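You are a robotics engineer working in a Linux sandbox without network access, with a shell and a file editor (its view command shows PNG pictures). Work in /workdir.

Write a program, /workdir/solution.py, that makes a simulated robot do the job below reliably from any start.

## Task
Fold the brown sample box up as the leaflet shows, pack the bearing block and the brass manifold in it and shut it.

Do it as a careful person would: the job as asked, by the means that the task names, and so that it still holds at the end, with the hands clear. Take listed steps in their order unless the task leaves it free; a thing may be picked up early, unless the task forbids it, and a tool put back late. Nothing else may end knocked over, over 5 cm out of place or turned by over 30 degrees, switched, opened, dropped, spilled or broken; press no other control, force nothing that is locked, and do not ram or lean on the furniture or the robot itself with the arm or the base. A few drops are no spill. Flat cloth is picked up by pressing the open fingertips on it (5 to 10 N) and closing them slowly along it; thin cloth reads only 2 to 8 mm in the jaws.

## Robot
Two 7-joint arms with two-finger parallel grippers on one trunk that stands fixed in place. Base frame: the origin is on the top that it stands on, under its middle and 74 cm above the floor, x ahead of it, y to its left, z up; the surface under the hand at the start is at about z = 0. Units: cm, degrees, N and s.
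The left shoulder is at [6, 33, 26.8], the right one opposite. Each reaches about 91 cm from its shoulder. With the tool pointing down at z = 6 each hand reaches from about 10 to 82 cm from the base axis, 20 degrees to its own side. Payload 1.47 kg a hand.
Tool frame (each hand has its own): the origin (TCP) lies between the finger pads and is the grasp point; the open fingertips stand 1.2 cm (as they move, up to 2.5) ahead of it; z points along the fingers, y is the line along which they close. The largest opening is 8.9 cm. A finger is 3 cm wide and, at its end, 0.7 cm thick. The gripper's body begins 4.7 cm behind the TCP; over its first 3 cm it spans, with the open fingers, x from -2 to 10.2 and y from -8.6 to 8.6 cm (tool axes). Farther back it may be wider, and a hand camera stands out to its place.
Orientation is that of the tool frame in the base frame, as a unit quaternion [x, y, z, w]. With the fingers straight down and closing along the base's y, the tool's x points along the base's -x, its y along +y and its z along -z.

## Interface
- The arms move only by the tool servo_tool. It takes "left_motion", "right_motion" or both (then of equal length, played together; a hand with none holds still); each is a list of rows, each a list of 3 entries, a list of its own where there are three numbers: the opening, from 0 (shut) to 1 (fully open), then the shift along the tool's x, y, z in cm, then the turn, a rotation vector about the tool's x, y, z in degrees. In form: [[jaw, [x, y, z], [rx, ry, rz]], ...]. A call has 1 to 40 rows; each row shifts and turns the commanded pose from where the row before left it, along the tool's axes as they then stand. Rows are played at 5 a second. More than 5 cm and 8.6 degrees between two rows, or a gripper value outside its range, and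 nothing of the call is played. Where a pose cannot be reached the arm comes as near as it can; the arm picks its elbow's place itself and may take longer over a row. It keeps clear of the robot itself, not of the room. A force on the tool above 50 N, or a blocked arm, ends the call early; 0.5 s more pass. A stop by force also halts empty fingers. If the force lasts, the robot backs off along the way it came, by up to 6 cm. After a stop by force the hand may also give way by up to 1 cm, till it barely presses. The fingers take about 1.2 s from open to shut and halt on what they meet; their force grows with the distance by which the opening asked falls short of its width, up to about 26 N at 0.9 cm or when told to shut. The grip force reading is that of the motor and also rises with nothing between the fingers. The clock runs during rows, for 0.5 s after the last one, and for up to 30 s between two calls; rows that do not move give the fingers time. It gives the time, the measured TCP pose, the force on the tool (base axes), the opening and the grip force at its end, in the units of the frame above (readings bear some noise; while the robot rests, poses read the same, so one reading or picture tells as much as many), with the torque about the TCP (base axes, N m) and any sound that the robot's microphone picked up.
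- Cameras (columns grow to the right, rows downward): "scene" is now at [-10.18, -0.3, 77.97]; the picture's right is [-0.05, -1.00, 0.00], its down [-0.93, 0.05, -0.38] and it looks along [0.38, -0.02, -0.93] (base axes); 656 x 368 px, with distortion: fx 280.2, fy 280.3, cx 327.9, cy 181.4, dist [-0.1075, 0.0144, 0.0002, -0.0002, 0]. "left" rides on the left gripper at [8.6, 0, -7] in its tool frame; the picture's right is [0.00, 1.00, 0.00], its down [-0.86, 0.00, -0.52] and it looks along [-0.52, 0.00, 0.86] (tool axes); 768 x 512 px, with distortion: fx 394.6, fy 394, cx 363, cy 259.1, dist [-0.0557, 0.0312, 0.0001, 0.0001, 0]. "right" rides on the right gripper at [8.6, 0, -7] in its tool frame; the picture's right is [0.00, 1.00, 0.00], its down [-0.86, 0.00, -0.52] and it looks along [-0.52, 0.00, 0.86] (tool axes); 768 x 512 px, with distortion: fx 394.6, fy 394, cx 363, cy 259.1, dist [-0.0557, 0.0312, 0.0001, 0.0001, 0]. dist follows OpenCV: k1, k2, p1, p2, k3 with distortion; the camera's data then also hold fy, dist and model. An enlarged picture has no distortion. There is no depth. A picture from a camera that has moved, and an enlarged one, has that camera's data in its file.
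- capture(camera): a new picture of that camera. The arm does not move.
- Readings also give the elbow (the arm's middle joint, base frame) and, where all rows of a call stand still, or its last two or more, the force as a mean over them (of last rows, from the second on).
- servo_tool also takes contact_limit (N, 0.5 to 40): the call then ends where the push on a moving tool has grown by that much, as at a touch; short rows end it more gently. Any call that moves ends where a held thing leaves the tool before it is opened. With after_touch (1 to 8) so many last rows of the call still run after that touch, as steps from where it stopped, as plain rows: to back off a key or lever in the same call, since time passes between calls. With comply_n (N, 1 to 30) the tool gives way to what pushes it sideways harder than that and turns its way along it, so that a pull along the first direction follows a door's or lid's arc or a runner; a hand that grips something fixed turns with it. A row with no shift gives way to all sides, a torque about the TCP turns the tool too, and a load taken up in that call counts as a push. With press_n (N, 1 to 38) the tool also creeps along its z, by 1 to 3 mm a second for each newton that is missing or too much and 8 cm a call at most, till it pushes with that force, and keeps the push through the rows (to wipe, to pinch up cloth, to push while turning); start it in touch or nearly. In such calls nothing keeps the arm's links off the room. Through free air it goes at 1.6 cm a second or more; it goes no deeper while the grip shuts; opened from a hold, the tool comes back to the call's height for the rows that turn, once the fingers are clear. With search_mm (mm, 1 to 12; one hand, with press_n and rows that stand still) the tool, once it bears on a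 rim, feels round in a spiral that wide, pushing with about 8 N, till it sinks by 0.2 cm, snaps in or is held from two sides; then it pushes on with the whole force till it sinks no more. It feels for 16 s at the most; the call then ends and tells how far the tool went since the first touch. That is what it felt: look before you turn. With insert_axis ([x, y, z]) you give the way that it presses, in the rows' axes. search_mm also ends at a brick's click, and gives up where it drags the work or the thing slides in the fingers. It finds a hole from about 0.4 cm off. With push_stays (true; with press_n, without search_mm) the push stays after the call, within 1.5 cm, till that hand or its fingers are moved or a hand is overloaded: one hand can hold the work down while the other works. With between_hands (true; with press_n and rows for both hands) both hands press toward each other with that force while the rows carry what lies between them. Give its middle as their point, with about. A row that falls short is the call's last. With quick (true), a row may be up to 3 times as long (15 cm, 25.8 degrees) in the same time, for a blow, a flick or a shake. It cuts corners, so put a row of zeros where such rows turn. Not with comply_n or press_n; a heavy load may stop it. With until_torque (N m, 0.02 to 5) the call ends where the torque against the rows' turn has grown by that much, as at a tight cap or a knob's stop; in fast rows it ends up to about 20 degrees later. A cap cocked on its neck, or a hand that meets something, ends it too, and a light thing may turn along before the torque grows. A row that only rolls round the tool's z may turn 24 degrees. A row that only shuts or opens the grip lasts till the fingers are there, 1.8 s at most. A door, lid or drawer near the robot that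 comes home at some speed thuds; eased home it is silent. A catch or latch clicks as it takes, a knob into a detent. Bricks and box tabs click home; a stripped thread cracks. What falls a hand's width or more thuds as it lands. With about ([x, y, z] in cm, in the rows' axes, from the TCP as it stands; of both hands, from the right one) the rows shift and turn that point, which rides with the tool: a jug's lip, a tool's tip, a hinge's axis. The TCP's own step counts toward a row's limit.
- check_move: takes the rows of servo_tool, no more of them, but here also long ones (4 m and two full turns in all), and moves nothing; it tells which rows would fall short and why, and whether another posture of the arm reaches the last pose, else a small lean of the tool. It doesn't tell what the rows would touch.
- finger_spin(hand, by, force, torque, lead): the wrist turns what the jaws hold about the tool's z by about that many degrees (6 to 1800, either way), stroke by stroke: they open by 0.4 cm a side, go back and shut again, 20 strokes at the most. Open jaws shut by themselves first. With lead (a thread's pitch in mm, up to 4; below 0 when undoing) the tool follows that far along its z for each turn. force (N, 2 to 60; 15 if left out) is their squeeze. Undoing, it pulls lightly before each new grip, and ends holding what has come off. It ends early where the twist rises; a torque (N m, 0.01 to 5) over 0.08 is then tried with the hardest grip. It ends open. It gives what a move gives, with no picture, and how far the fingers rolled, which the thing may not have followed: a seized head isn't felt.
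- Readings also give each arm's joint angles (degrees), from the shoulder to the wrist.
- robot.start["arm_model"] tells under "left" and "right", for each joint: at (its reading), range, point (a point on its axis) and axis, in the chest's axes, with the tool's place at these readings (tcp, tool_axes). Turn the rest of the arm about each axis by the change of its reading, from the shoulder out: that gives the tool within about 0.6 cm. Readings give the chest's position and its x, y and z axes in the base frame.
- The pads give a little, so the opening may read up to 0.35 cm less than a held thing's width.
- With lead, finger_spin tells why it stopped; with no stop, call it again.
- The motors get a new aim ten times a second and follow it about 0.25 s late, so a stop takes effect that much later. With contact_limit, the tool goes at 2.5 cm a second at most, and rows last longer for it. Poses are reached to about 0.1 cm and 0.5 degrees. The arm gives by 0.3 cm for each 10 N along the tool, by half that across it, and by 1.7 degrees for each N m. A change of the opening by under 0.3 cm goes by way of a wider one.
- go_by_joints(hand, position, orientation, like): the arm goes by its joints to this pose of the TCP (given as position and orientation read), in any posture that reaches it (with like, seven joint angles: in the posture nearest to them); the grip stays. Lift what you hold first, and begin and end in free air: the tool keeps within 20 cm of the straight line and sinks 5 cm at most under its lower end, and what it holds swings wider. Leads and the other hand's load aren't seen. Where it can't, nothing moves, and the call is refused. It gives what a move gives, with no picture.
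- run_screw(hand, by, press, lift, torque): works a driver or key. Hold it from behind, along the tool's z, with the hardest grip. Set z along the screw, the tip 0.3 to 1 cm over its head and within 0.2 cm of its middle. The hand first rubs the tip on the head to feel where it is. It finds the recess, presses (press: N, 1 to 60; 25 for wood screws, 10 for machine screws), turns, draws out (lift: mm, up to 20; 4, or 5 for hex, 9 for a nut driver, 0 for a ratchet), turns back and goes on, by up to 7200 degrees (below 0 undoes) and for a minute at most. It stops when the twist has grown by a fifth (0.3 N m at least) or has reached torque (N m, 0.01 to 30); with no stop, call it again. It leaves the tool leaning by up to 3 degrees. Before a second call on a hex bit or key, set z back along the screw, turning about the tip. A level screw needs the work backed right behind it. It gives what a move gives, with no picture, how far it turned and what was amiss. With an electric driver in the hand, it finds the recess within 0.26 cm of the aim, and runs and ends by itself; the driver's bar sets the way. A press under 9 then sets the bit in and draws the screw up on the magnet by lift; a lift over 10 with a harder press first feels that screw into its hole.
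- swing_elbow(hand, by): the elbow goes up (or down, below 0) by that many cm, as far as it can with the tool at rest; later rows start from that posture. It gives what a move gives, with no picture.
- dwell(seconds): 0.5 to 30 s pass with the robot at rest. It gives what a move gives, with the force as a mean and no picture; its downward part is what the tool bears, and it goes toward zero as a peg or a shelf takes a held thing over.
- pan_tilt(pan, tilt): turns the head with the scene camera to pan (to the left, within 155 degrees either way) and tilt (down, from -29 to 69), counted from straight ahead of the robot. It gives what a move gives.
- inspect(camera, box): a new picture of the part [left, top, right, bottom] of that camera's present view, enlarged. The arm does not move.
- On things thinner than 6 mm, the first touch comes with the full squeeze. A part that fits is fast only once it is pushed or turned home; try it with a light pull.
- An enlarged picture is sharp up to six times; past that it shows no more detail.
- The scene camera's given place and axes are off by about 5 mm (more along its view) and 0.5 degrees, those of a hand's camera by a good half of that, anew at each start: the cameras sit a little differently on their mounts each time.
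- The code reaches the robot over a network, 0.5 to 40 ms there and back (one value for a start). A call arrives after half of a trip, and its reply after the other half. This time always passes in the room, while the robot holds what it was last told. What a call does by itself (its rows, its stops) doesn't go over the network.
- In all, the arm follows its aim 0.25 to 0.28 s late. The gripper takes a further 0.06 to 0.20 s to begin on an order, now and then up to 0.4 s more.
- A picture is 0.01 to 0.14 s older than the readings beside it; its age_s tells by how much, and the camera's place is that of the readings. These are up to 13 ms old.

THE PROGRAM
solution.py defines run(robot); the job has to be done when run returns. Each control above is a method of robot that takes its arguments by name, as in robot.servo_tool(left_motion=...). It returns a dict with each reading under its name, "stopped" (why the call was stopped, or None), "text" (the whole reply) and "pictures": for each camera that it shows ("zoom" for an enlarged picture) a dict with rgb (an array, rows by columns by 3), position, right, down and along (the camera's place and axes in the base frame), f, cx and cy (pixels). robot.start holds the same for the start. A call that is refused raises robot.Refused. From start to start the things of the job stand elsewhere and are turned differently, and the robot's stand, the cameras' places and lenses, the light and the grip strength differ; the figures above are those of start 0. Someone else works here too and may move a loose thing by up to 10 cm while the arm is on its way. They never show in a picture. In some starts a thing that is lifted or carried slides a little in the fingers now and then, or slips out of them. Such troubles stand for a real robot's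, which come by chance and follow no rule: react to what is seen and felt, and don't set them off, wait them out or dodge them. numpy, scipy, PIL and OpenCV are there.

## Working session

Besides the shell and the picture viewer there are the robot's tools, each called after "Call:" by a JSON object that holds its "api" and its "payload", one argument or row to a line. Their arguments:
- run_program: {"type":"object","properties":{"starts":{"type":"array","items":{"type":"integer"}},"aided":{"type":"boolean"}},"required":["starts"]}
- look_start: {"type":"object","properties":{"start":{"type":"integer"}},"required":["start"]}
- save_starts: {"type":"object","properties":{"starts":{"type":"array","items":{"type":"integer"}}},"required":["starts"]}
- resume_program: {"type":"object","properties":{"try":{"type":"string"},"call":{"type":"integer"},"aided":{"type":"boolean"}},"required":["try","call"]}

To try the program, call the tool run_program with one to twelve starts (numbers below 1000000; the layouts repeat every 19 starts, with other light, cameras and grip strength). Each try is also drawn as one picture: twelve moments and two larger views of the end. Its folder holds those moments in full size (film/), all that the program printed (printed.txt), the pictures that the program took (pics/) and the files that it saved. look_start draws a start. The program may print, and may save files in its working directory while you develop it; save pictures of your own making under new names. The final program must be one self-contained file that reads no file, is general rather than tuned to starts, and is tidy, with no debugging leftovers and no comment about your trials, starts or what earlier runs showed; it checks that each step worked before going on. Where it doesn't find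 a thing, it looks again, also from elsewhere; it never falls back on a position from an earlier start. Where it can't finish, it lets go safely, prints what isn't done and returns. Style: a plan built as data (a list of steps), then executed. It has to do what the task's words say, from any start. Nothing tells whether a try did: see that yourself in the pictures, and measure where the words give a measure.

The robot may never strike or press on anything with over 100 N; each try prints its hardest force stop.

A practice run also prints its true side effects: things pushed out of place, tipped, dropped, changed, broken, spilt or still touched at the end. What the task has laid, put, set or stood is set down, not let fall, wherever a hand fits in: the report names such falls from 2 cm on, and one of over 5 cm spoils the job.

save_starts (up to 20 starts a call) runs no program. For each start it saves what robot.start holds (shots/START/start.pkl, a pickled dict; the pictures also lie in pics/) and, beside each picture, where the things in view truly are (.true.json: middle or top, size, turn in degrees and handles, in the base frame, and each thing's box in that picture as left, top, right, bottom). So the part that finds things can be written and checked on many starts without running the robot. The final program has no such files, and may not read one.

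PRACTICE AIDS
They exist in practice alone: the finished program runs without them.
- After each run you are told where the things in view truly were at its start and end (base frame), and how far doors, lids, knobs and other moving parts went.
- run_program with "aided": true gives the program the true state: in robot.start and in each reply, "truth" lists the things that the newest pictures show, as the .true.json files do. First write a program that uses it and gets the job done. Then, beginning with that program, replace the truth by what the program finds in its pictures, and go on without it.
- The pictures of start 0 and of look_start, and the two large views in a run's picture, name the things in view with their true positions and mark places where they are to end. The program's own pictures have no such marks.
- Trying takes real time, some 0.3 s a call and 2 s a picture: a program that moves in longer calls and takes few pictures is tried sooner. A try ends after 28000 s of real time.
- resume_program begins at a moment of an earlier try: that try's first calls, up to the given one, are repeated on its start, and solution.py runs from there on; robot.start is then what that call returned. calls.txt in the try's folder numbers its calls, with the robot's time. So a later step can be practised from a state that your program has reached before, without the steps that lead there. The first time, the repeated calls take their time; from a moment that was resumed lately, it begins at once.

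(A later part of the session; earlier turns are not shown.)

```bash
cd /workdir; cat src/e_moves.py
```

```text
# ---------------------------------------------------------------- moving things about

Carry = namedtuple('Carry', 'hand grasp way end target load')
LIFTS = (3.5, 8, 12, 17, 22, 30)  # heights over the table at which a thing may be carried
DRAG_YIELD = 0.85                # share of the fingers' way that dragged card goes along


class Mover:
    """Carries, slides, drags and pushes the things of the table."""

    def __init__(self, rig, table):
        self.rig, self.table = rig, table
        self.barred = []             # hands and points on the box with which a drag has gone wrong

    def hands_near(self, place):
        return sorted(self.rig.hands, key=lambda hand: np.linalg.norm(hand.arm.foot - place.origin))

    def make_room_for(self, hand):
        self.table.look_out(hand.other, LOOKOUTS[2])

    def grasps(self, thing, hands, solids, place=None):
        """Grasps across the thing's width that keep off the solids, the upright and central ones first."""
        width, place = np.ptp(thing.corners(BASE)[0][:, 1]), place or thing.place
        floor = self.table.floor_at(place)
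        for along, lean, hand, camera in product((0, -2.4, 2.4), (0, -20, 15), hands, (0, 180)):
            R = down(camera, lean, camera)
            tcp = np.array([along, 0, 0.25 + finger_reach(width) * cosd(lean) + 1.5 * abs(sind(lean))])
            grasp = place.tool(tcp + floor * Z, R, np.zeros(3), width + (1.8 if along else 3))
            room = self.table.clearance(hand, [raised(grasp, 37), grasp, grasp._replace(opening=width)], solids)
            if room > -0.2:
                yield room, hand, R, tcp, grasp

    def carries(self, thing, hands, targets, floor, routes, also):
        """Ways to carry the thing to one of the targets, each with its clearance; the low ways first."""
        table = self.table
        solids, later = table.solids(thing), table.solids(thing, also=also)
        length, width, _ = np.ptp(thing.corners(BASE)[0], axis=0)
        for target, (room, hand, R, tcp, grasp) in product(targets, self.grasps(thing, hands, solids)):
            if not 20 < np.linalg.norm(target.origin - hand.arm.foot) < 72 or hand.side * target.y < -22:
                continue
            end = target.tool(tcp + floor * Z, R, np.zeros(3), width + (1.4 if floor else 2.5))
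            room = min(room, table.clearance(hand, [raised(end, 30), end], later))
            load = [np.r_[R.T @ (np.array([x, 0, width / 2]) - tcp), width / 2] for x in np.linspace(-1, 1, 5) * (length - width) / 2]
            for lift, route in product(LIFTS, routes) if room > -0.2 else ():
                height = tcp[2] + lift
                way = [Pose(np.r_[grasp.p[:2], height], grasp.R, width)]
                way += divide(way + [Pose(np.r_[xy, height], end.R) for xy in (*route, end.p[:2])], 8, 45)
                way[1:-1] = map(hand.kept_off, way[1:-1])
                on_way = table.clearance(hand, way, solids, load)
                yield min(room, on_way - 1), Carry(hand, grasp, way, end, target, load)
                if on_way > 1.5 or (on_way == -np.inf and lift > 12):
                    break

    def lowered(self, carry, solids):
        """The carry's way, as near to the table as each stretch of it allows."""
        poses = carry.way[:1] + divide(carry.way, 3, 20)
        heights, free = np.full(len(poses), poses[0].p[2]), True
        for height in carry.grasp.p[2] + np.array(LIFTS[::-1]):
            if height < poses[0].p[2] - 0.5:
                level = [pose._replace(p=np.r_[pose.p[:2], height]) for pose in poses]
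                free &= self.table.clearances(carry.hand, level, solids, carry.load) > 2
                heights[free] = height
        return [Pose(np.r_[pose.p[:2], height], pose.R, 0) for pose, height in zip(poses, maximum_filter1d(heights, 3))]

    def draws(self, thing, is_better):
        """Ways to draw the thing under the shut fingertips to a better place; the short and upright ones first."""
        table, solids, floor = self.table, self.table.solids(thing), self.table.floor_at(thing.place)

        def room(place):
            return gaps(thing.rim(place)[:, 0] + (0.2 + 3 * floor) * Z, solids).min()

        for distance, direction in product((1.5, 3, 5, 8, 12, 18, 26), range(0, 360, 45)):
            goal = Place(*(thing.place.origin + distance * heading(table.rail.place.yaw + direction))[:2], thing.place.yaw)
            least = min(room(thing.place.toward(goal, part)) for part in between(0, 1, int(distance)))
            if least > np.clip(room(thing.place) - 0.1, 0, 0.3) and table.unseen(thing.swept(goal)) < 4 and is_better(goal):
                leans = [(0, 0), *product((20, 35), range(0, 360, 90))]
                for (lean, toward), hand, camera in product(leans, self.hands_near(goal), (90, 270, 0, 180)):
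                    R, top = down(toward + camera, lean, toward), (floor + thing.height + sind(lean)) * Z
                    start, end = (place.tool(top, R, opening=0) for place in (thing.place, goal))
                    yield table.clearance(hand, [raised(start, 37), start, end], solids), (hand, start, end, goal)

    def draw(self, thing, is_better):
        """Draws a part a little way, with the fingertips pressed on its top."""
        hand, start, end, goal = first_clear(self.draws(thing, is_better), f'get at the {thing.name}', 0.5)
        log('   draw', thing.name, hand.name, np.array(goal), start.R[:, 2], start.R[:, 0])  #D
        self.make_room_for(hand)
        hand.travel(raised(start, 15))
        thing.lost = True
        hand.move(raised(start, start.p[2] + 2.5))
        if hand.shift(-3.5 * Z, step=0.2, contact_limit=5):
            hand.bear_down(10)
            show(hand, 'on part')  #D
            hand.shift((end.p - start.p) + 0.4 * unit(end.p - start.p), step=0.5, rest=2, contact_limit=15)
            show(hand, 'drawn')  #D
        hand.move(raised(hand.aim, 15))
        thing.place = goal
        if not self.table.follow(thing, self.table.views(hand.name)):
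            raise Trouble(f'lost sight of the {thing.name}')

    def draw_clear(self, thing):
        """Draws a part to where there are more ways to grasp it."""
        solids = self.table.solids(thing)

        def good_grasps(place):
            return sum(grasp[0] > 0.4 for grasp in self.grasps(thing, self.rig.hands, solids, place))

        enough = good_grasps(thing.place) + 3
        self.draw(thing, lambda place: good_grasps(place) >= enough)

    def approach(self, thing, *wishes):
        """Plans a carry and hovers over the thing; plans anew until a close look finds it where it was thought to be."""
        table, hands, settled = self.table, self.hands_near(thing.place), False
        for _ in range(6):
            planned, shape, thing.lost = thing.place, thing.shape, True
            try:
                carry = first_clear(self.carries(thing, hands, *wishes), f'carry the {thing.name}', 0.5)
            except NoWay:
                if thing is table.stapler:
                    raise
                self.draw_clear(thing)
                hands, settled = self.hands_near(thing.place), False
                continue
            if not settled:
                self.make_room_for(carry.hand)
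            carry.hand.travel(raised(carry.grasp, 15))
            if settled:
                return carry
            if table.follow(thing, table.views(carry.hand.name)):
                settled = thing.shape is shape and thing.place.near(planned, 2, 10)
            else:
                table.survey([thing])
            hands = [carry.hand] if settled else self.hands_near(thing.place)
        raise Trouble(f'the {thing.name} does not stay where it is seen')

    def carry(self, thing, targets, floor=0.0, routes=((),), also=()):
        """Picks the thing up and sets it down at the first target that can be reached."""
        table, carry = self.table, self.approach(thing, targets, floor, routes, also)
        hand, end, way = carry.hand, carry.end, self.lowered(carry, table.solids(thing))
        log('   carry', thing.name, thing.ways_up.index(thing.shape), hand.name, np.array(carry.target), 'z', end.R[:, 2], ' '.join('%.0f,%.0f,%.0f' % tuple(table.box.place.local(p.p)) for p in way[::3]))  #D
        hand.move(raised(carry.grasp, 15), raised(carry.grasp, carry.grasp.p[2] + thing.height + 1))
        thing.lost = True
        if hand.move(carry.grasp, contact_limit=12):
            raise Trouble(f'the fingers met something on their way to the {thing.name}')
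        hand.grip(0)
        if not -0.7 < hand.width - carry.way[0].opening < 1.0:
            raise Trouble(f'the {thing.name} is not in the fingers')
        hand.loaded = thing.fallen = True
        try:
            hand.move(*way, raised(end, min(way[-1].p[2], end.p[2] + 8))._replace(opening=0), step=3.2, carrying=True)
        finally:
            thing.place = Place(*hand.aim.p[:2], thing.place.yaw)
        for newtons in (5, 12):
            if hand.aim.p[2] > end.p[2] + 0.5:
                hand.shift((end.p[2] - 0.1 - hand.aim.p[2]) * Z, step=0.4, contact_limit=newtons, carrying=True)
        thing.place, thing.fallen = carry.target, False
        show(hand, 'set')  #D
        hand.grip(end.opening)
        hand.loaded = False
        hand.move(raised(hand.aim, 15))
        if not table.follow(thing, table.views(hand.name)) or thing.place.distance(carry.target) > 3:
            raise Trouble(f'the {thing.name} does not lie where it was put')

    def slides(self, target):
        """Grips on a side edge of the leaflet's board from which it can be slid to the target."""
        table, leaflet = self.table, self.table.leaflet
        slope = np.array([cosd(60), 0, sind(60)])
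        everything, others = table.solids(), table.solids(leaflet)
        for (tilt, height), hand, camera in product(((20, 15), (45, 15), (45, 26), (65, 26)), self.rig.hands, (1, -1)):
            R = tool_axes(-hand.side * cosd(tilt) * Y - sind(tilt) * slope, camera * slope)
            point = np.array([-9.5, hand.side * 20, CARD / 2]) + height * slope
            grip, end = (place.tool(point, R, np.zeros(3), 5.5) for place in (leaflet.place, target))
            way = [raised(backed(grip, 8), 40), backed(grip, 8), grip]
            room = min(table.clearance(hand, way, everything),
                       table.clearance(hand, [grip, end, backed(end, 8), raised(backed(end, 8), 40)], others))
            yield room, (hand, point, R)

    def slide_leaflet(self, target):
        """Slides the leaflet by a side edge of its board."""
        table, leaflet = self.table, self.table.leaflet
        hand, point, R = first_clear(self.slides(target), 'slide the leaflet')
        log('   slide', hand.name, point, R[:, 2], R[:, 0], np.array(target))  #D
        self.make_room_for(hand)

        def grip_at(place, opening=None):
            return place.tool(point, R, np.zeros(3), opening)

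        hand.travel(backed(grip_at(leaflet.place, 5.5), 8), 40)
        seen = leaflet.place
        if not table.follow(leaflet, table.views('scene')) or not leaflet.place.near(seen, 3, 10):
            raise Trouble('the leaflet is not where it was')
        hand.move(backed(grip_at(leaflet.place), 4), grip_at(leaflet.place), step=2)
        hand.grip(0)
        if not 0.1 < hand.width < 1:
            raise Trouble('the leaflet is not in the fingers')
        distance, leaflet.lost = leaflet.place.distance(target), True
        way = [grip_at(leaflet.place.toward(target, part)) for part in between(0, 1, int(distance) + 3)]
        hand.move(*way[:-2], carrying=True)
        if hand.move(*way[-2:], contact_limit=4, carrying=True):
            hand.shift(-0.2 * unit(target.origin - leaflet.place.origin))
        hand.grip(5.5)
        leaflet.place = target
        hand.move(backed(hand.aim, 8))
        if not table.follow(leaflet, table.views('scene')) or not leaflet.place.near(target, 2, 6):
            raise Trouble('the leaflet did not go along')
        table.look_out(hand)

    def pressed_spots(self, hand, target):
        """Where the hand could press on flat card to drag the box, with its tool's turn and the card's width around.

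        The bottom is left out, as it judders under a finger.
        """
        box, spots = self.table.box, []
        flat = [(0, 21, 8), (0, 27, 7), (4, 20, 3.5), (-4, 20, 3.5)]
        if box.angles.get('bottom', 0) < 5:
            flat += [(0, 12.3, 7)]
        if box.angles.get('front', 0) < 10:
            flat += [(0, -12.3, 7), (0, -16, 6), (4.5, -12.3, 4), (4.5, -16, 4)]
        if max(box.angles.values(), default=0) < 10:
            flat += [(6, 11.5, 5), (6.5, 22, 6), (9.5, 23, 3)] + [(10.8, y, 3.5) for y in (-10, -5, 0, 5, 10)]
        for (x, y, width), lean in product(flat, (0, 12)):
            point = box.place.world((x, y, 0))
            toward = azimuth(unit(point) + unit(point - hand.arm.foot))
            R = box.place.axes.T @ down(wrap(box.place.yaw - target.yaw) / 2, lean, toward)
            free = all(np.linalg.norm(point - other.arm.foot) > (19 if other is hand else 22) for other in self.rig.hands)
            if free and np.linalg.norm(point) > 11 and (hand, (x, y, 0)) not in self.barred:
                spots.append(((x, y, 0), R, width - 0.2 * lean))
        return spots

    def drags(self, target):
        """Ways to drag the box toward the target, with both hands or else with one; the longest and firmest first."""
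        table, box = self.table, self.table.box
        solids, choices = table.solids(box), []
        left, right = ([(hand, *spot) for spot in self.pressed_spots(hand, target)] for hand in self.rig.hands)
        for a, b in product(left, right):
            apart = box.place.world(a[1]) - box.place.world(b[1])
            if apart[1] > 14 and a[1][1] - b[1][1] > 14:
                choices.append((20 + min(a[3], b[3]) + 0.1 * (a[1][1] - b[1][1]) + 0.1 * (a[3] + b[3]), [a, b]))
        choices += [(spot[3] - 0.2 * np.hypot(spot[1][0], spot[1][1] - 7), [spot]) for spot in left + right]
        rooms = {}
        for _, presses in sorted(choices, key=lambda choice: -choice[0]):
            goal = target if len(presses) == 2 else target._replace(yaw=box.place.yaw)
            travel = max(np.linalg.norm(goal.world(point) - box.place.world(point)) for _, point, _, _ in presses)
            goal = box.place.toward(goal, min(1, 2.5 * min(press[3] for press in presses) / max(travel, 0.1)))
            for hand, point, R, _ in presses:
                if (hand, id(R)) not in rooms:
                    start, end = (place.tool(point + 0.5 * Z, R, opening=0) for place in (box.place, goal))
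                    rooms[hand, id(R)] = table.clearance(hand, [raised(start, 22), start, end], solids)
            yield min(rooms[hand, id(R)] for hand, _, R, _ in presses), (presses, goal)

    def drag_box(self, target, distance=0.6, angle=2):
        """Drags the open box over the table under pressing fingertips."""
        table, box = self.table, self.table.box
        for _ in range(16):
            if box.place.near(target, distance, angle):
                return
            presses, goal = first_clear(self.drags(target), 'drag the box')
            log('   drag', [(h.name, p, R[:, 2].round(1)) for h, p, R, _ in presses], np.array(goal))  #D
            hands, planned = [press[0] for press in presses], box.place
            self.barred += [press[:2] for press in presses]

            def ways(place, *heights):
                return {hand: [place.tool(point + (z + 1.4 * np.hypot(*R[:2, 2]) / 2) * Z, R, opening=0) for z in heights]
                        for hand, point, R, _ in presses}

            if len(hands) == 1:
                self.make_room_for(hands[0])
            hovers = ways(planned, 16)
            if any(np.linalg.norm(hand.aim.p - way[0].p) > 3 for hand, way in hovers.items()):
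                for hand in sorted(hands, key=lambda hand: hand.side * (hand.aim.p[1] - hovers[hand][0].p[1])):
                    hand.travel(hovers[hand][0], 37 if hand.aim.p[2] > 30 else 18)
                self.see_box(table.views(*(hand.name for hand in hands), 'scene'))
                if not box.place.near(planned, 2, 6):
                    self.barred = []
                    continue
            self.rig.play(ways(box.place, 3, 1), rest=1)
            self.rig.play(ways(box.place, CARD - 0.35), step=0.3, rest=1)
            for hand in hands: show(hand, 'pressed')  #D
            travel = max(0.3, *(np.linalg.norm(goal.world(point) - box.place.world(point)) for _, point, _, _ in presses))
            steps = int(3 * travel) + 2
            along = [ways(box.place.toward(goal, part), CARD - 0.35) for part in between(0, (1 + 0.25 / travel) / DRAG_YIELD, steps)]
            self.rig.play({hand: [way[hand][0] for way in along] for hand in hands}, rest=1, contact_limit=30)
            done = np.argmin([sum(np.linalg.norm(way[hand][0].p - hand.aim.p) for hand in hands) for way in along])
            for hand in hands: show(hand, 'dragged')  #D
            self.rig.play({hand: [raised(hand.aim, 3.5), raised(hand.aim, 18.5)] for hand in hands})
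            box.place, self.barred = box.place.toward(goal, (done + 1) / steps), []
            self.see_box(table.views(*(hand.name for hand in hands), 'scene'))
        raise Trouble('the box did not come to its place')

    def see_box(self, views):
        if not self.table.follow(self.table.box, views):
            raise Trouble('lost sight of the box')

    def pushes(self, start, end):
        """Ways to push the shut box with the spread fingers from one place to another along one of its axes."""
        table, box, shift = self.table, self.table.box, start.local(end.origin)
        everything, others, toward = table.solids(box, also=box.corners(start)), table.solids(box), azimuth(shift)
        leans = (0, 0), (15, 180), (12, 0), (16, 90), (16, -90)
        for (lean, off), hand, camera in product(leans, self.hands_near(start), (toward, toward + 180)):
            R = down(camera, lean, toward + off)
            behind, pushed = (place.tool(2.5 * Z - gap * unit(shift), R, finger_reach(OPEN) * Z, OPEN)
                              for place, gap in ((start, 12), (end, 10.2)))
            yield min(table.clearance(hand, [raised(behind, 37), behind], everything),
                      table.clearance(hand, [behind, pushed, raised(pushed, 30)], others)), (hand, behind, pushed, end)

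    def push_routes(self, targets):
        """The first pushes of routes that take the box to one of the targets in one or two legs."""
        table, box = self.table, self.table.box
        obstacles = [np.vstack(thing.corners()) for thing in (table.leaflet, table.rail, table.stapler, *table.stand)]
        for target, axis in product(targets, (Y, X)):
            corner = box.place.moved(*(box.place.local(target.origin) * axis)[:2])
            legs = [(a, b) for a, b in ((box.place, corner), (corner, target)) if a.distance(b) > 1.5]
            passed = [box.rim(a.toward(b, part))[:, 0] for a, b in legs for part in (0.3, 0.6, 1)]
            if legs and not footprint(obstacles, np.vstack(passed), 0.5).any():
                best = [max(self.pushes(*leg), key=lambda option: min(option[0], 0.8)) for leg in legs]
                yield min(room for room, _ in best), best[0][1]

    def push_box(self, targets):
        """Pushes the shut box once, toward the first of the targets that can be reached."""
        hand, behind, end, place = first_clear(self.push_routes(targets), 'push the box aside', 0.4)
        log('   push', hand.name, np.array(place), end.R[:, 0], end.R[:, 2])  #D
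        self.make_room_for(hand)
        hand.travel(raised(behind, 10))
        hand.move(behind, end, step=1.2)
        hand.move(end._replace(p=end.p + unit(behind.p - end.p)), raised(end, 22))
        self.table.box.place = place
        self.see_box(self.table.views(hand.name, 'scene'))
```

```bash
cd /workdir; sed -n 1,240p src/f_fold.py
```

```text
# ---------------------------------------------------------------- folding

# Where the box lies for a step, the room it needs before the leaflet, and how far it may be off in place and turn.
Station = namedtuple('Station', 'x y room slack')
NEAR_SIDE, FAR_SIDE, FRONT = (Station(27, -2.5, room, (1, 3.5)) for room in (14.5, 17.2, 13.1))
LID = Station(26, -16, 15.9, (2, 8))

Hold = namedtuple('Hold', 'side y lean')        # which hand holds the box down, where, and leaning how far to the lid
RIGHT_HOLD, LEFT_HOLD, LID_HOLD = Hold(-1, -5, -18), Hold(1, 5.5, 28), Hold(-1, 19, -15)
HOLDING_FORCE = 30

# Card springs back, so each panel is bent past its angle and kept there for some seconds.
Crease = namedtuple('Crease', 'station hold hinge out length camera aside lap bend seconds rest least')
CREASES = {
    'near wall': Crease(NEAR_SIDE, RIGHT_HOLD, (-8.65, -0.5), 180, 5.25, -90, -2, 1.6, 144.5, 6, 86, 78),
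    'far wall': Crease(FAR_SIDE, RIGHT_HOLD, (8.65, -0.5), 0, 5.25, 90, 2, 1.6, 144.5, 6, 86, 78),
    'far wing': Crease(LID, LID_HOLD, (8.2, 23.5), 0, 4.45, 90, 0, 1.3, 153, 6, 92, 86),
    'near wing': Crease(LID, LID_HOLD, (-8.2, 23.5), 180, 4.45, -90, 0, 1.3, 153, 6, 92, 86),
    'flap': Crease(LID, LID_HOLD, (0, 28.9), 90, 4.5, -90, 0, 1.3, 95, 1, 52, 38)}
WALL = 5.55                                     # from the hinge at a front or back wall's foot to that at its top


def forward(angle):
    """In the box's plane of y and z, the direction of a front panel that is raised by this angle."""
    return np.array([-cosd(angle), sind(angle)])


def backward(angle):
    return np.array([cosd(angle), sind(angle)])


def on_lid(back, lid, along):
    """The y and z of a point on the outside of the lid."""
    slope = back + lid
    return (8.15, CARD / 2) + WALL * backward(back) + along * backward(slope) + CARD / 2 * backward(slope - 90)


class Folder:
    """Folds and shuts the box. Mostly one hand holds it down while the other works, and looks from its own end."""

    def __init__(self, rig, table, mover):
        self.rig, self.table, self.mover, self.box = rig, table, mover, table.box
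        self.hold = None
        self.unsure = ()
        self.locked = False

    def hand(self, side):
        return self.rig.left if side > 0 else self.rig.right

    def angle(self, hinge):
        return self.box.angles.get(hinge, 0)

    def look(self, expected=()):
        """Has the free hands wait beside the box and look at it. The hinges being worked on may be at any angle."""
        box = self.box
        box.angles.update(expected)
        hands = [hand for hand in self.rig.hands if not self.hold or self.hold.side != hand.side]
        for hand in sorted(hands, key=lambda hand: -hand.side * hand.aim.p[1]):
            y, lean = (22 * hand.side, 25) if self.angle('lid') > 60 else (4 + 26 * hand.side, 0)
            hand.travel(box.place.tool((0, y, 25), down(90 * hand.side, lean, 90 * hand.side), opening=0), 22)
        views = self.table.views(*(hand.name for hand in hands))
        crease = self.angle('bottom') + self.angle('back')
        if 10 < crease < 60 and not self.hold:
            guess_angles(box, views, [{'bottom': crease, 'back': 0}, {'bottom': 0, 'back': crease}])
        springy = [name for name in (('bottom', 'back') if self.locked else ('far wall', 'near wall', 'front')) if self.angle(name) > 5]
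        for _ in range(2):
            for hinge in self.unsure:
                guess_angles(box, views, [{hinge: angle} for angle in range(0, 111, 10)])
            found = self.table.follow(box, views, sorted({*springy, *self.unsure}))
        if not found:
            raise Trouble('lost sight of the box')

    def get_ready(self, station, hold, *hinges):
        """Has the box lie at the station and be held as told, for work on these hinges. Returns the working hand."""
        box, self.unsure = self.box, hinges

        def misplaced():
            return station and not box.place.near(self.table.place_of(station), *station.slack)

        if hold != self.hold or misplaced():
            self.release()
        if not self.hold:
            self.look()
            if misplaced():
                self.mover.drag_box(self.table.place_of(station))
                self.look()
        if hold:
            self.hold_down(hold)
        return self.hand(-hold.side) if hold else None

    def hold_down(self, hold):
        hand, spot = self.hand(hold.side), np.array([0, hold.y, CARD + FINGER_END * abs(sind(hold.lean))])
        if self.hold:
            hand.bear_down(HOLDING_FORCE)
            return
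        hinge, lid_up = np.array([0, 8.15, CARD / 2]), max(0, self.angle('back'))
        arc = [self.box.place.tool(hinge + turn(X, angle) @ (spot - hinge), down(0, hold.lean, 90), opening=0)
               for angle in np.linspace(lid_up, 0, 1 + int(lid_up / 3))]
        hand.move(raised(backed(arc[0], 10), 22))
        if hand is self.rig.right:
            hand.centre_elbow()
        hand.move(backed(arc[0], 6), backed(arc[0], 2), backed(arc[0], 0.7), *arc, rest=3)
        self.hold = hold
        self.box.angles.update(bottom=self.angle('bottom') + lid_up, back=0)
        hand.bear_down(HOLDING_FORCE)
        show(hand, 'holds', self.box.place)  #D
        self.look()
        if np.linalg.norm(self.box.place.local(hand.at(TIP)) - spot) > 1.2:
            raise Trouble('the box is not held where it should be')

    def release(self):
        if self.hold:
            hand, self.hold = self.hand(self.hold.side), None
            hand.move(backed(hand.pose, 0.4), step=0.5)
            hand.move(backed(hand.aim, 10))

    def lift_edge(self, hand, hinge, length, camera, angle):
        """Presses a finger's pad on a flat panel's edge and takes that up by friction, so that it stays off the table."""
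        R = down(camera, 6)

        def pad_at(out, z):
            return hinge.tool((out, 0, z), R, pad_end(R, X, 4), 4)

        def push():
            return hand.force @ hinge.axes[:, 0]

        hand.move(pad_at(length + 0.8, 12), pad_at(length + 0.8, 3))
        low = 0.04
        for newtons in (13, 14, 15, 16, 16, 16):
            hand.move(pad_at(length + 0.8, 0.6), *(pad_at(length + gap, low) for gap in (0.7, 0.1, -0.45)), rest=3)
            show(hand, 'touch %.2f' % low, hinge)  #D
            height = hand.at(pad_end(R, X, 4))[2]
            if height > 0.17 and low > -0.15:
                low = max(-0.2, low - height + 0.08)
                continue
            pressed = length - 0.45 - min(0.8, 0.062 * (newtons - push()))
            hand.move(pad_at(pressed, low), rest=2)
            hand.move(*(pad_at(pressed - (length - 0.7) * (1 - cosd(a)), low + (length - 0.28) * sind(a))
                        for a in between(0, angle, 11)), rest=3)
            show(hand, 'lifted', hinge)  #D
            held = push() > 2
            hand.move(pad_at(length + 0.9, (length - 0.28) * sind(angle)))
            if held:
                hand.move(pad_at(length + 0.9, 12))
                return
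        raise Trouble('the edge did not come up')

    def bend(self, hand, hinge, crease, start):
        """Pushes a raised panel over with the pad of the outer finger, and lets it come back slowly."""
        length, radius = crease.length, crease.length - crease.lap

        def pad_at(out, z, lean=6):
            R = down(crease.camera, lean)
            return hinge.tool((out, 0, z), R, pad_end(R, X, 4), 4)

        def by_edge(a, gap=0.0):
            return pad_at(length * cosd(a) + gap, CARD / 2 + length * sind(a) - crease.lap)

        def by_face(a):
            out, z = radius * backward(a) + CARD / 2 * backward(a - 90)
            return pad_at(out, z + CARD / 2, 6 + max(0, a - 130) / 2)

        def reached():
            out, _, z = hinge.local(hand.at(pad_end(down(crease.camera), X, 4)))
            return azimuth((out, z - CARD / 2))

        start = np.clip(start - 12, 22, 80)
        hand.move(raised(by_edge(start, 1.2), 14), by_edge(start, 1.2))
        aim = crease.bend + 2
        hand.move(*map(by_edge, np.arange(start, 90, 6)), *map(by_face, np.linspace(90, aim, 9)), rest=3)
        for _ in range(4):
            if reached() > crease.bend - 1.5:
                break
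            aim += min(8, 1.3 * (crease.bend - 0.5 - reached()))
            hand.move(by_face(aim), rest=3)
        show(hand, 'bent %.1f' % reached(), hinge)  #D
        self.rig.call('dwell', seconds=crease.seconds)
        hand.move(*map(by_face, between(aim, crease.rest - 17, 8)), rest=1)
        hand.move(raised(hand.aim, 12))

    def fold(self, name):
        """Folds up a side wall, a wing of the lid or its flap."""
        crease = CREASES[name]
        hand = self.get_ready(crease.station, crease.hold, name)
        if self.angle(name) < 14:
            self.lift_edge(hand, self.box.place.moved(*crease.hinge, crease.out), crease.length, crease.camera, 50)
            self.look({name: 19})
            if self.angle(name) < 5:
                raise Trouble(f'the {name} still lies flat')
            self.get_ready(crease.station, crease.hold, name)
        self.bend(hand, self.box.place.moved(*crease.hinge, crease.out).moved(0, crease.aside), crease, self.angle(name))
        self.look({name: crease.rest})
        if self.angle(name) < crease.least:
            raise Trouble(f'the {name} stands at only {self.angle(name):.0f} degrees')

    def fold_ear(self, side, end):
        """Sweeps an ear inward with the shut fingers, low down so that its wall is not pushed over."""
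        name = f'{side} {end} ear'
        s, e = (1 if side == 'far' else -1), (1 if end == 'back' else -1)
        camera, lean = (75, 19) if side == 'far' else (15, 10)
        hand = self.get_ready(FAR_SIDE if side == 'far' else FRONT, RIGHT_HOLD if end == 'back' else LEFT_HOLD, name)

        def behind(a, z, gap=0.0):
            R = down(e * camera, np.interp(a, (40, 90, 140), (lean, 0, -8)), 90 - 90 * s)
            along, push = np.array([-s * sind(a), e * cosd(a), 0]), np.array([-s * cosd(a), -e * sind(a), 0])
            fingers = np.abs(push @ R[:, :2]) @ (1.5, np.interp(a, (40, 90, 140), (0.75, 1.2, 0.8)))
            return self.box.place.tool((8.8 * s, 7.85 * e, z) + 4 * along - (fingers + CARD / 2 + gap) * push, R, opening=0)

        hand.move(behind(-20, 12, 0.7), behind(-20, 4, 0.7), behind(-20, 0.9, 0.7))
        hand.move(*(behind(a, np.interp(a, (40, 90), (0.9, 1.6))) for a in np.linspace(-20, 150, 28)), rest=2)
        show(hand, 'ear', self.box.place)  #D
        self.rig.call('dwell', seconds=5)
        hand.move(*(behind(a, 1.6) for a in between(150, 95, 5)), behind(95, 1.6, 1), behind(95, 12, 1))
        self.look({name: 88})
        if self.angle(name) < 60:
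            raise Trouble(f'the {name} still stands out')

    def straighten(self, side, hold):
        """Nudges a side wall upright again after its ears are in."""
        name, s = f'{side} wall', 1 if side == 'far' else -1
        hand = self.get_ready(FAR_SIDE if side == 'far' else FRONT, hold, name)

        def beside(x, z):
            return self.box.place.tool((s * (x + 1.2), 4 * hand.side, z), down(90 * hand.side), opening=0)

        hand.move(beside(11.5, 12), beside(11.5, 2.2), beside(10.2, 2.2), beside(8.7, 2.2), rest=4)
        hand.move(beside(10.5, 2.2), beside(10.5, 12))
        self.look({name: 86})
        if self.angle(name) < 82:
            raise Trouble(f'the {name} leans out at {self.angle(name):.0f} degrees')

    def raise_front(self):
        """Takes up the end of the inner wall, and by that the front wall."""
        hand, reach, lap = self.get_ready(FRONT, LEFT_HOLD, 'front'), 10.7, 1.2
        if self.angle('front') < 10:
            self.lift_edge(hand, self.box.place.moved(0, -14.05, -90), 5.55, 90, 45)
            self.look({'strip': 5, 'inner': 8})
            self.get_ready(FRONT, LEFT_HOLD, 'front')
        hinge, R = self.box.place.moved(0, -8.15, -90), down(90, 10)
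```

```bash
cd /workdir; sed -n 240,470p src/f_fold.py
```

```text
        def by_edge(a, gap=0.0):
            return hinge.tool((reach * cosd(a) + gap, 0, max(0.1, 0.1 + reach * sind(a) - lap)), R, pad_end(R, X, 4), 4)

        start = np.clip(self.angle('front'), 5, 60)
        hand.move(raised(by_edge(start, 1.8), 15), raised(by_edge(start, 1.8), 5), by_edge(start, 1.6), by_edge(start), rest=2)
        hand.move(*(by_edge(a, -0.15) for a in between(start, 102, 24)), rest=2)
        show(hand, 'front', hinge)  #D
        self.rig.call('dwell', seconds=4)
        hand.move(*(by_edge(a, 0.5) for a in between(102, 40, 6)), raised(by_edge(40, 0.5), 15))
        self.look({'front': 46, 'strip': 9, 'inner': 10})
        if self.angle('front') < 32:
            raise Trouble('the front wall did not stay up')

    def curl_inner_wall(self):
        """Pushes the inner wall over the ears and down into the box, which leaves it hooked.

        Of the two creases on top, the outer one has to go first, so the fingers push close to it. It goes all the
        way only once the ears give, and they are jammed while the front wall bears on them; so the fingers draw back.
        """
        hand, R = self.get_ready(FRONT, LEFT_HOLD, 'front', 'inner'), down(0, 5, -90)

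        def tips(*points):
            return [self.box.place.tool((0, y, z), R, opening=0) for y, z in points]

        hand.move(*tips((-19, 13), (-19, 6.5), (-17, 6.5)))
        hand.move(*tips((-14, 7.3), (-9, 7.5), (-7.4, 7.35), (-6.8, 7.05), (-6.3, 6.5), (-6.1, 6)), step=0.4, rest=1)
        show(hand, 'creased', self.box.place)  #D
        for y, low_enough in ((-7, 5.5), (-7.3, 5.7), (-7.6, 5.8)):
            hand.move(*tips((y, 6.2)), step=0.3, rest=3)
            hand.move(*tips((y - 0.1, 5), (y, 4.6)), step=0.3, rest=5)
            show(hand, 'creased', self.box.place)  #D
            if hand.at(TIP)[2] < low_enough:
                break
        else:
            hand.move(*tips((y, 6.5), (-12, 7.5), (-14, 13)), step=1)
            self.box.angles.update(front=52, strip=40, inner=15)
            raise Trouble('the ears hold the inner wall up')
        hand.move(*tips((y + 0.25, hand.at(TIP)[2] - 0.95)), step=0.3, rest=15)
        show(hand, 'creased', self.box.place)  #D
        hand.move(*tips((-5.4, 5.5), (-3.6, 5), (-3.3, 4.2), (-3.8, 3), (-4.8, 1.9)), step=0.4)
        self.rig.call('dwell', seconds=5)
        show(hand, 'curled', self.box.place)  #D
        resisted = np.linalg.norm(hand.force) > 2
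        hand.move(*tips((-3.6, 2.8), (-3, 3.7), (-2.6, 4.7), (-2, 8), (-5, 13)), step=1.5)
        if not resisted:
            raise Trouble('the fingers missed the inner wall')
        self.look({'front': 52, 'strip': 57, 'inner': 30})

    def lock_inner_wall(self):
        """Pinches the inner wall against the front wall, strokes its tabs down into their slots and presses on top."""
        hand, box = self.get_ready(FRONT, LEFT_HOLD, 'front', 'inner'), self.box

        def jaws(y, z, opening, lean=0, squeeze=0.0):
            R = down(0, lean, -90)
            return box.place.tool((0, y, z), R, pad_end(R, -Y, opening), opening - squeeze)

        if self.angle('front') < 70:
            self.rig.heard = ''
            hand.move(jaws(-13.5, 13, 8.6, 7), jaws(-13.5, 4, 8.6, 7))
            hand.move(*(jaws(-8.3 - 5.6 * cosd(a), z, opening, 7) for a, z, opening in np.linspace((45, 4, 8.6), (89, 4.7, 7), 9)), rest=2)
            hand.move(jaws(-8.35, 4.7, 6, 7), jaws(-8.35, 4.7, 5.5, 7, 0.7), rest=3)
            for z, opening, lean in ((3.7, 5.45, 6), (2.7, 5.2, 5), (1.8, 4.6, 4), (1, 3.8, 3), (0.6, 2.8, 2), (0.6, 2, 0), (0.7, 1.4, 0)):
                hand.move(jaws(-8.35, z, opening, lean, 0.5), step=0.3, rest=2)
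                show(hand, 'roll', box.place)  #D
                if hand.width > opening + 1.8:
                    raise Trouble('the inner wall is wedged')
        else:
            hand.move(jaws(-9.2, 13, 4), jaws(-9.2, 0.8, 4))
        hand.move(jaws(-8.35, 0.8, 1, 0, 1), step=0.3, rest=4)
        show(hand, 'pinch', box.place)  #D
        if not 0.5 < hand.width < 1.4:
            raise Trouble('the inner wall does not lie against the front wall')
        for squeeze, newtons in ((0.4, 20), (0.7, 32)):
            hand.move(jaws(-8.35, 0.8, 1.5), jaws(-8.35, 2, 1.5), step=0.4, rest=1)
            hand.move(jaws(-8.35, 2, 0.9, 0, squeeze), rest=4)
            hand.move(jaws(-8.35, 0.7, 0.9, 0, squeeze), step=0.15, rest=3, contact_limit=newtons)
            show(hand, 'seat', box.place)  #D
            if self.tabs_clicked():
                break
        hand.grip(3)
        hand.move(raised(hand.aim, 10.5))
        hand.grip(0)
        for x in (0, 3, -3):
            above, touch, pressed = (box.place.tool((x, -7.8, z), down(0), opening=0) for z in (8, 6.2, 5.1))
            hand.move(above, touch)
            hand.move(pressed, step=0.15, rest=8)
            show(hand, 'press', box.place)  #D
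            hand.move(above, step=1)
            if self.tabs_clicked():
                break
        self.look({'front': 89.5, 'strip': 86, 'inner': 93})
        if self.angle('front') < 70:
            box.angles.update(strip=57, inner=50)
        if self.angle('front') < 70 or not self.tabs_clicked():
            raise Trouble('the tabs have not clicked home')
        self.locked = True
        box.angles.update({name: 90 for name, angle in box.angles.items() if angle > 60})

    def tabs_clicked(self):
        return self.rig.heard.count('click') >= 2

    def tip(self, half, start, angles, seconds=0.0):
        """Pinches the tray or the lid at its far side and turns it about the back wall's foot through these angles."""
        hand, place = self.rig.right, self.box.place
        e, point = {'tray': (-1, (8.65, -6.65, 1.85)), 'lid': (1, (8.2, 13, 1.85))}[half]

        def pinch(angle):
            tilt = turn(X, e * angle)
            return place.tool((0, 8.15, CARD / 2) + tilt @ point, tilt @ down(-90 * e, 37, 90 * e))

        self.mover.make_room_for(hand)
        hand.move(place.tool((6, 8 + 22 * e, 24), down(0), opening=3), backed(pinch(start), 12), backed(pinch(start), 6))
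        hand.move(pinch(start), step=2)
        hand.grip(0)
        show(hand, half, place)  #D
        if not 0.1 < hand.width < 1:
            raise Trouble(f'the {half} is not in the fingers')
        for angle in angles:
            hand.move(*map(pinch, between(start, angle, int(abs(angle - start) / 5.5) + 1)), rest=1 + int(5 * seconds), carrying=True)
            show(hand, half, place)  #D
            start, seconds = angle, 0
        hand.grip(3)
        hand.move(backed(hand.aim, 10), place.tool((6, 8 + 14 * e, 24), down(0)))

    def fold_back(self):
        """Creases the back wall by standing the tray on it. The box may then rest on its lid as well as on its bottom."""
        self.get_ready(LID, None, 'bottom')
        self.tip('tray', self.angle('bottom'), (88, 38), seconds=2)
        self.look({'bottom': 33, 'back': 0})
        if self.angle('bottom') + self.angle('back') < 20:
            raise Trouble('the back wall has not kept its crease')

    def set_upright(self):
        """Lays the box on its bottom again."""
        self.get_ready(None, None, 'bottom', 'back')
        if self.angle('bottom') > 5:
            self.tip('tray', self.angle('bottom'), (0,))
            self.look({'back': self.angle('back') + self.angle('bottom'), 'bottom': 0})
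        if self.angle('bottom') > 5:
            raise Trouble('the box does not lie on its bottom')
        self.box.angles['bottom'] = 0

    def lid_slope(self):
        """The angle by which the lid's end is raised, seen from the back wall's foot."""
        return azimuth(on_lid(self.angle('back'), self.angle('lid'), 15.2) - (8.15, 0))

    def mend_lid(self):
        """Makes good the creases of the lid that a falling part has flattened."""
        self.get_ready(None, None, 'back', 'lid')
        if self.lid_slope() < 12:
            self.box.angles.update(back=0, lid=0)
            self.get_ready(None, None, 'far wing', 'near wing', 'flap')
            for name in ('far wing', 'near wing', 'flap'):
                if self.angle(name) < CREASES[name].least:
                    self.fold(name)
            self.get_ready(None, None, 'back')
            self.tip('lid', max(0, self.angle('back')), (82, 32), seconds=2)
            self.look({'back': 28})
        if self.lid_slope() < 12:
            raise Trouble('the lid does not stand up')

    def shut(self):
        """The left hand swings the lid over and steadies it; the right stops the box, tucks the flap in and presses."""
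        self.mend_lid()
        rig, left, right = self.rig, self.rig.left, self.rig.right
        x = np.clip(27.4 - self.box.place.x, 1, 3.5)

        def tip_at(yz, lean, side):
            R = down(0, lean, 90)
            return self.box.place.tool((x, *yz), R, TIP + side * FINGER_END * Y * np.sign(R[1, 1]), 0)

        def swinging(back, lid, along, lap, lean):
            return tip_at(on_lid(back, lid, along) - (0, lap), lean, -1)

        def spread(yz, lean, opening):
            R = down(0, lean, 90)
            return self.box.place.tool((x, *yz), R, pad_end(R, -Y, opening), opening)

        def cupping(gap):
            point = on_lid(90, 90 - gap, 7.95)
            span = (8.35, 4.3) - point
            return spread(point, -azimuth(span), min(OPEN, np.linalg.norm(span)))

        def tucking(flap, lap):
            return tip_at(on_lid(88, 68, 15.1) + 4.5 * backward(156 + flap) + (0.2, -lap - 0.15), -20, 1)

        if not self.is_shut():
            right.move(tip_at((-12, 14), -42, 1), tip_at((-10, 4.3), -42, 1), tip_at((-8.35, 4.3), -42, 1))
            keys = [(min(30, self.lid_slope()), 0, 15.2, 1, 24), (50, 6, 15.2, 1.6, 30), (62, 11, 15.2, 2.2, 35), (72, 16, 11.5, 0, 35),
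                    (85, 25, 8, 0, 30), (90, 38, 6.3, 0, 25), (90, 52, 6.6, 0, 25), (90, 65, 7, 0, 22)]
            end = on_lid(*keys[0][:3])
            left.move(tip_at(end + (4, 9), 24, -1), tip_at(end + (2, -1), 24, -1), swinging(*keys[0]))
            left.move(*(swinging(*key) for key in through(keys[:-1], 6)), rest=1)
            rig.play({left: [swinging(*key) for key in through(keys[-2:], 6)], right: [tip_at((-10.5, 4.3), -42, 1)]}, rest=1)
            for hand in rig.hands: show(hand, 'swung', self.box.place)  #D
            point = on_lid(*keys[-1][:3])
            left.move(*(spread(point, 20, opening) for opening in between(0, OPEN, 15)), rest=3)
            left.move(spread(point, 30, OPEN), cupping(24), step=1, swivel=4)
            right.move(tip_at((-12.5, 5), -38, 1), tip_at((-12.5, 9), -25, 1), tucking(35, 1.2))
            self.table.views('right', 'left')  #D
            right.move(*(tucking(*key) for key in through([(35, 1.2), (104, 0.7)], 12)), rest=2)
            for hand in rig.hands: show(hand, 'tucked', self.box.place)  #D
            self.table.views('right', 'left')  #D
            rig.play({left: [cupping(gap) for gap in between(24, 12, 8)], right: [tip_at((-6.4, 6.8), -25, 1)]}, rest=2)
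            for hand in rig.hands: show(hand, 'lowered', self.box.place)  #D
            right.move(tip_at((-9, 7), -25, 1), step=0.6)
            self.table.views('right', 'left')  #D
            right.move(tip_at((-9, 11), -25, 1), tip_at((-5.5, 11), -20, -1), tip_at((-5.5, 9), -20, -1))
            right.move(tip_at((-5.5, 5.7), -20, -1), step=0.4, rest=6)
            for hand in rig.hands: show(hand, 'pressed', self.box.place)  #D
            left.shift(self.box.place.axes @ Y, step=0.5)
            left.shift(self.box.place.axes @ (0, 8, 14))
            right.shift(2 * Z, step=0.5)
            self.look({'back': 88, 'lid': 92, 'flap': 88})
        if not self.is_shut():
            raise Trouble('the lid has not stayed shut')
        self.box.angles.update(back=88, lid=92)

    def is_shut(self):
        return self.angle('back') > 80 and self.angle('back') + self.angle('lid') > 175
```

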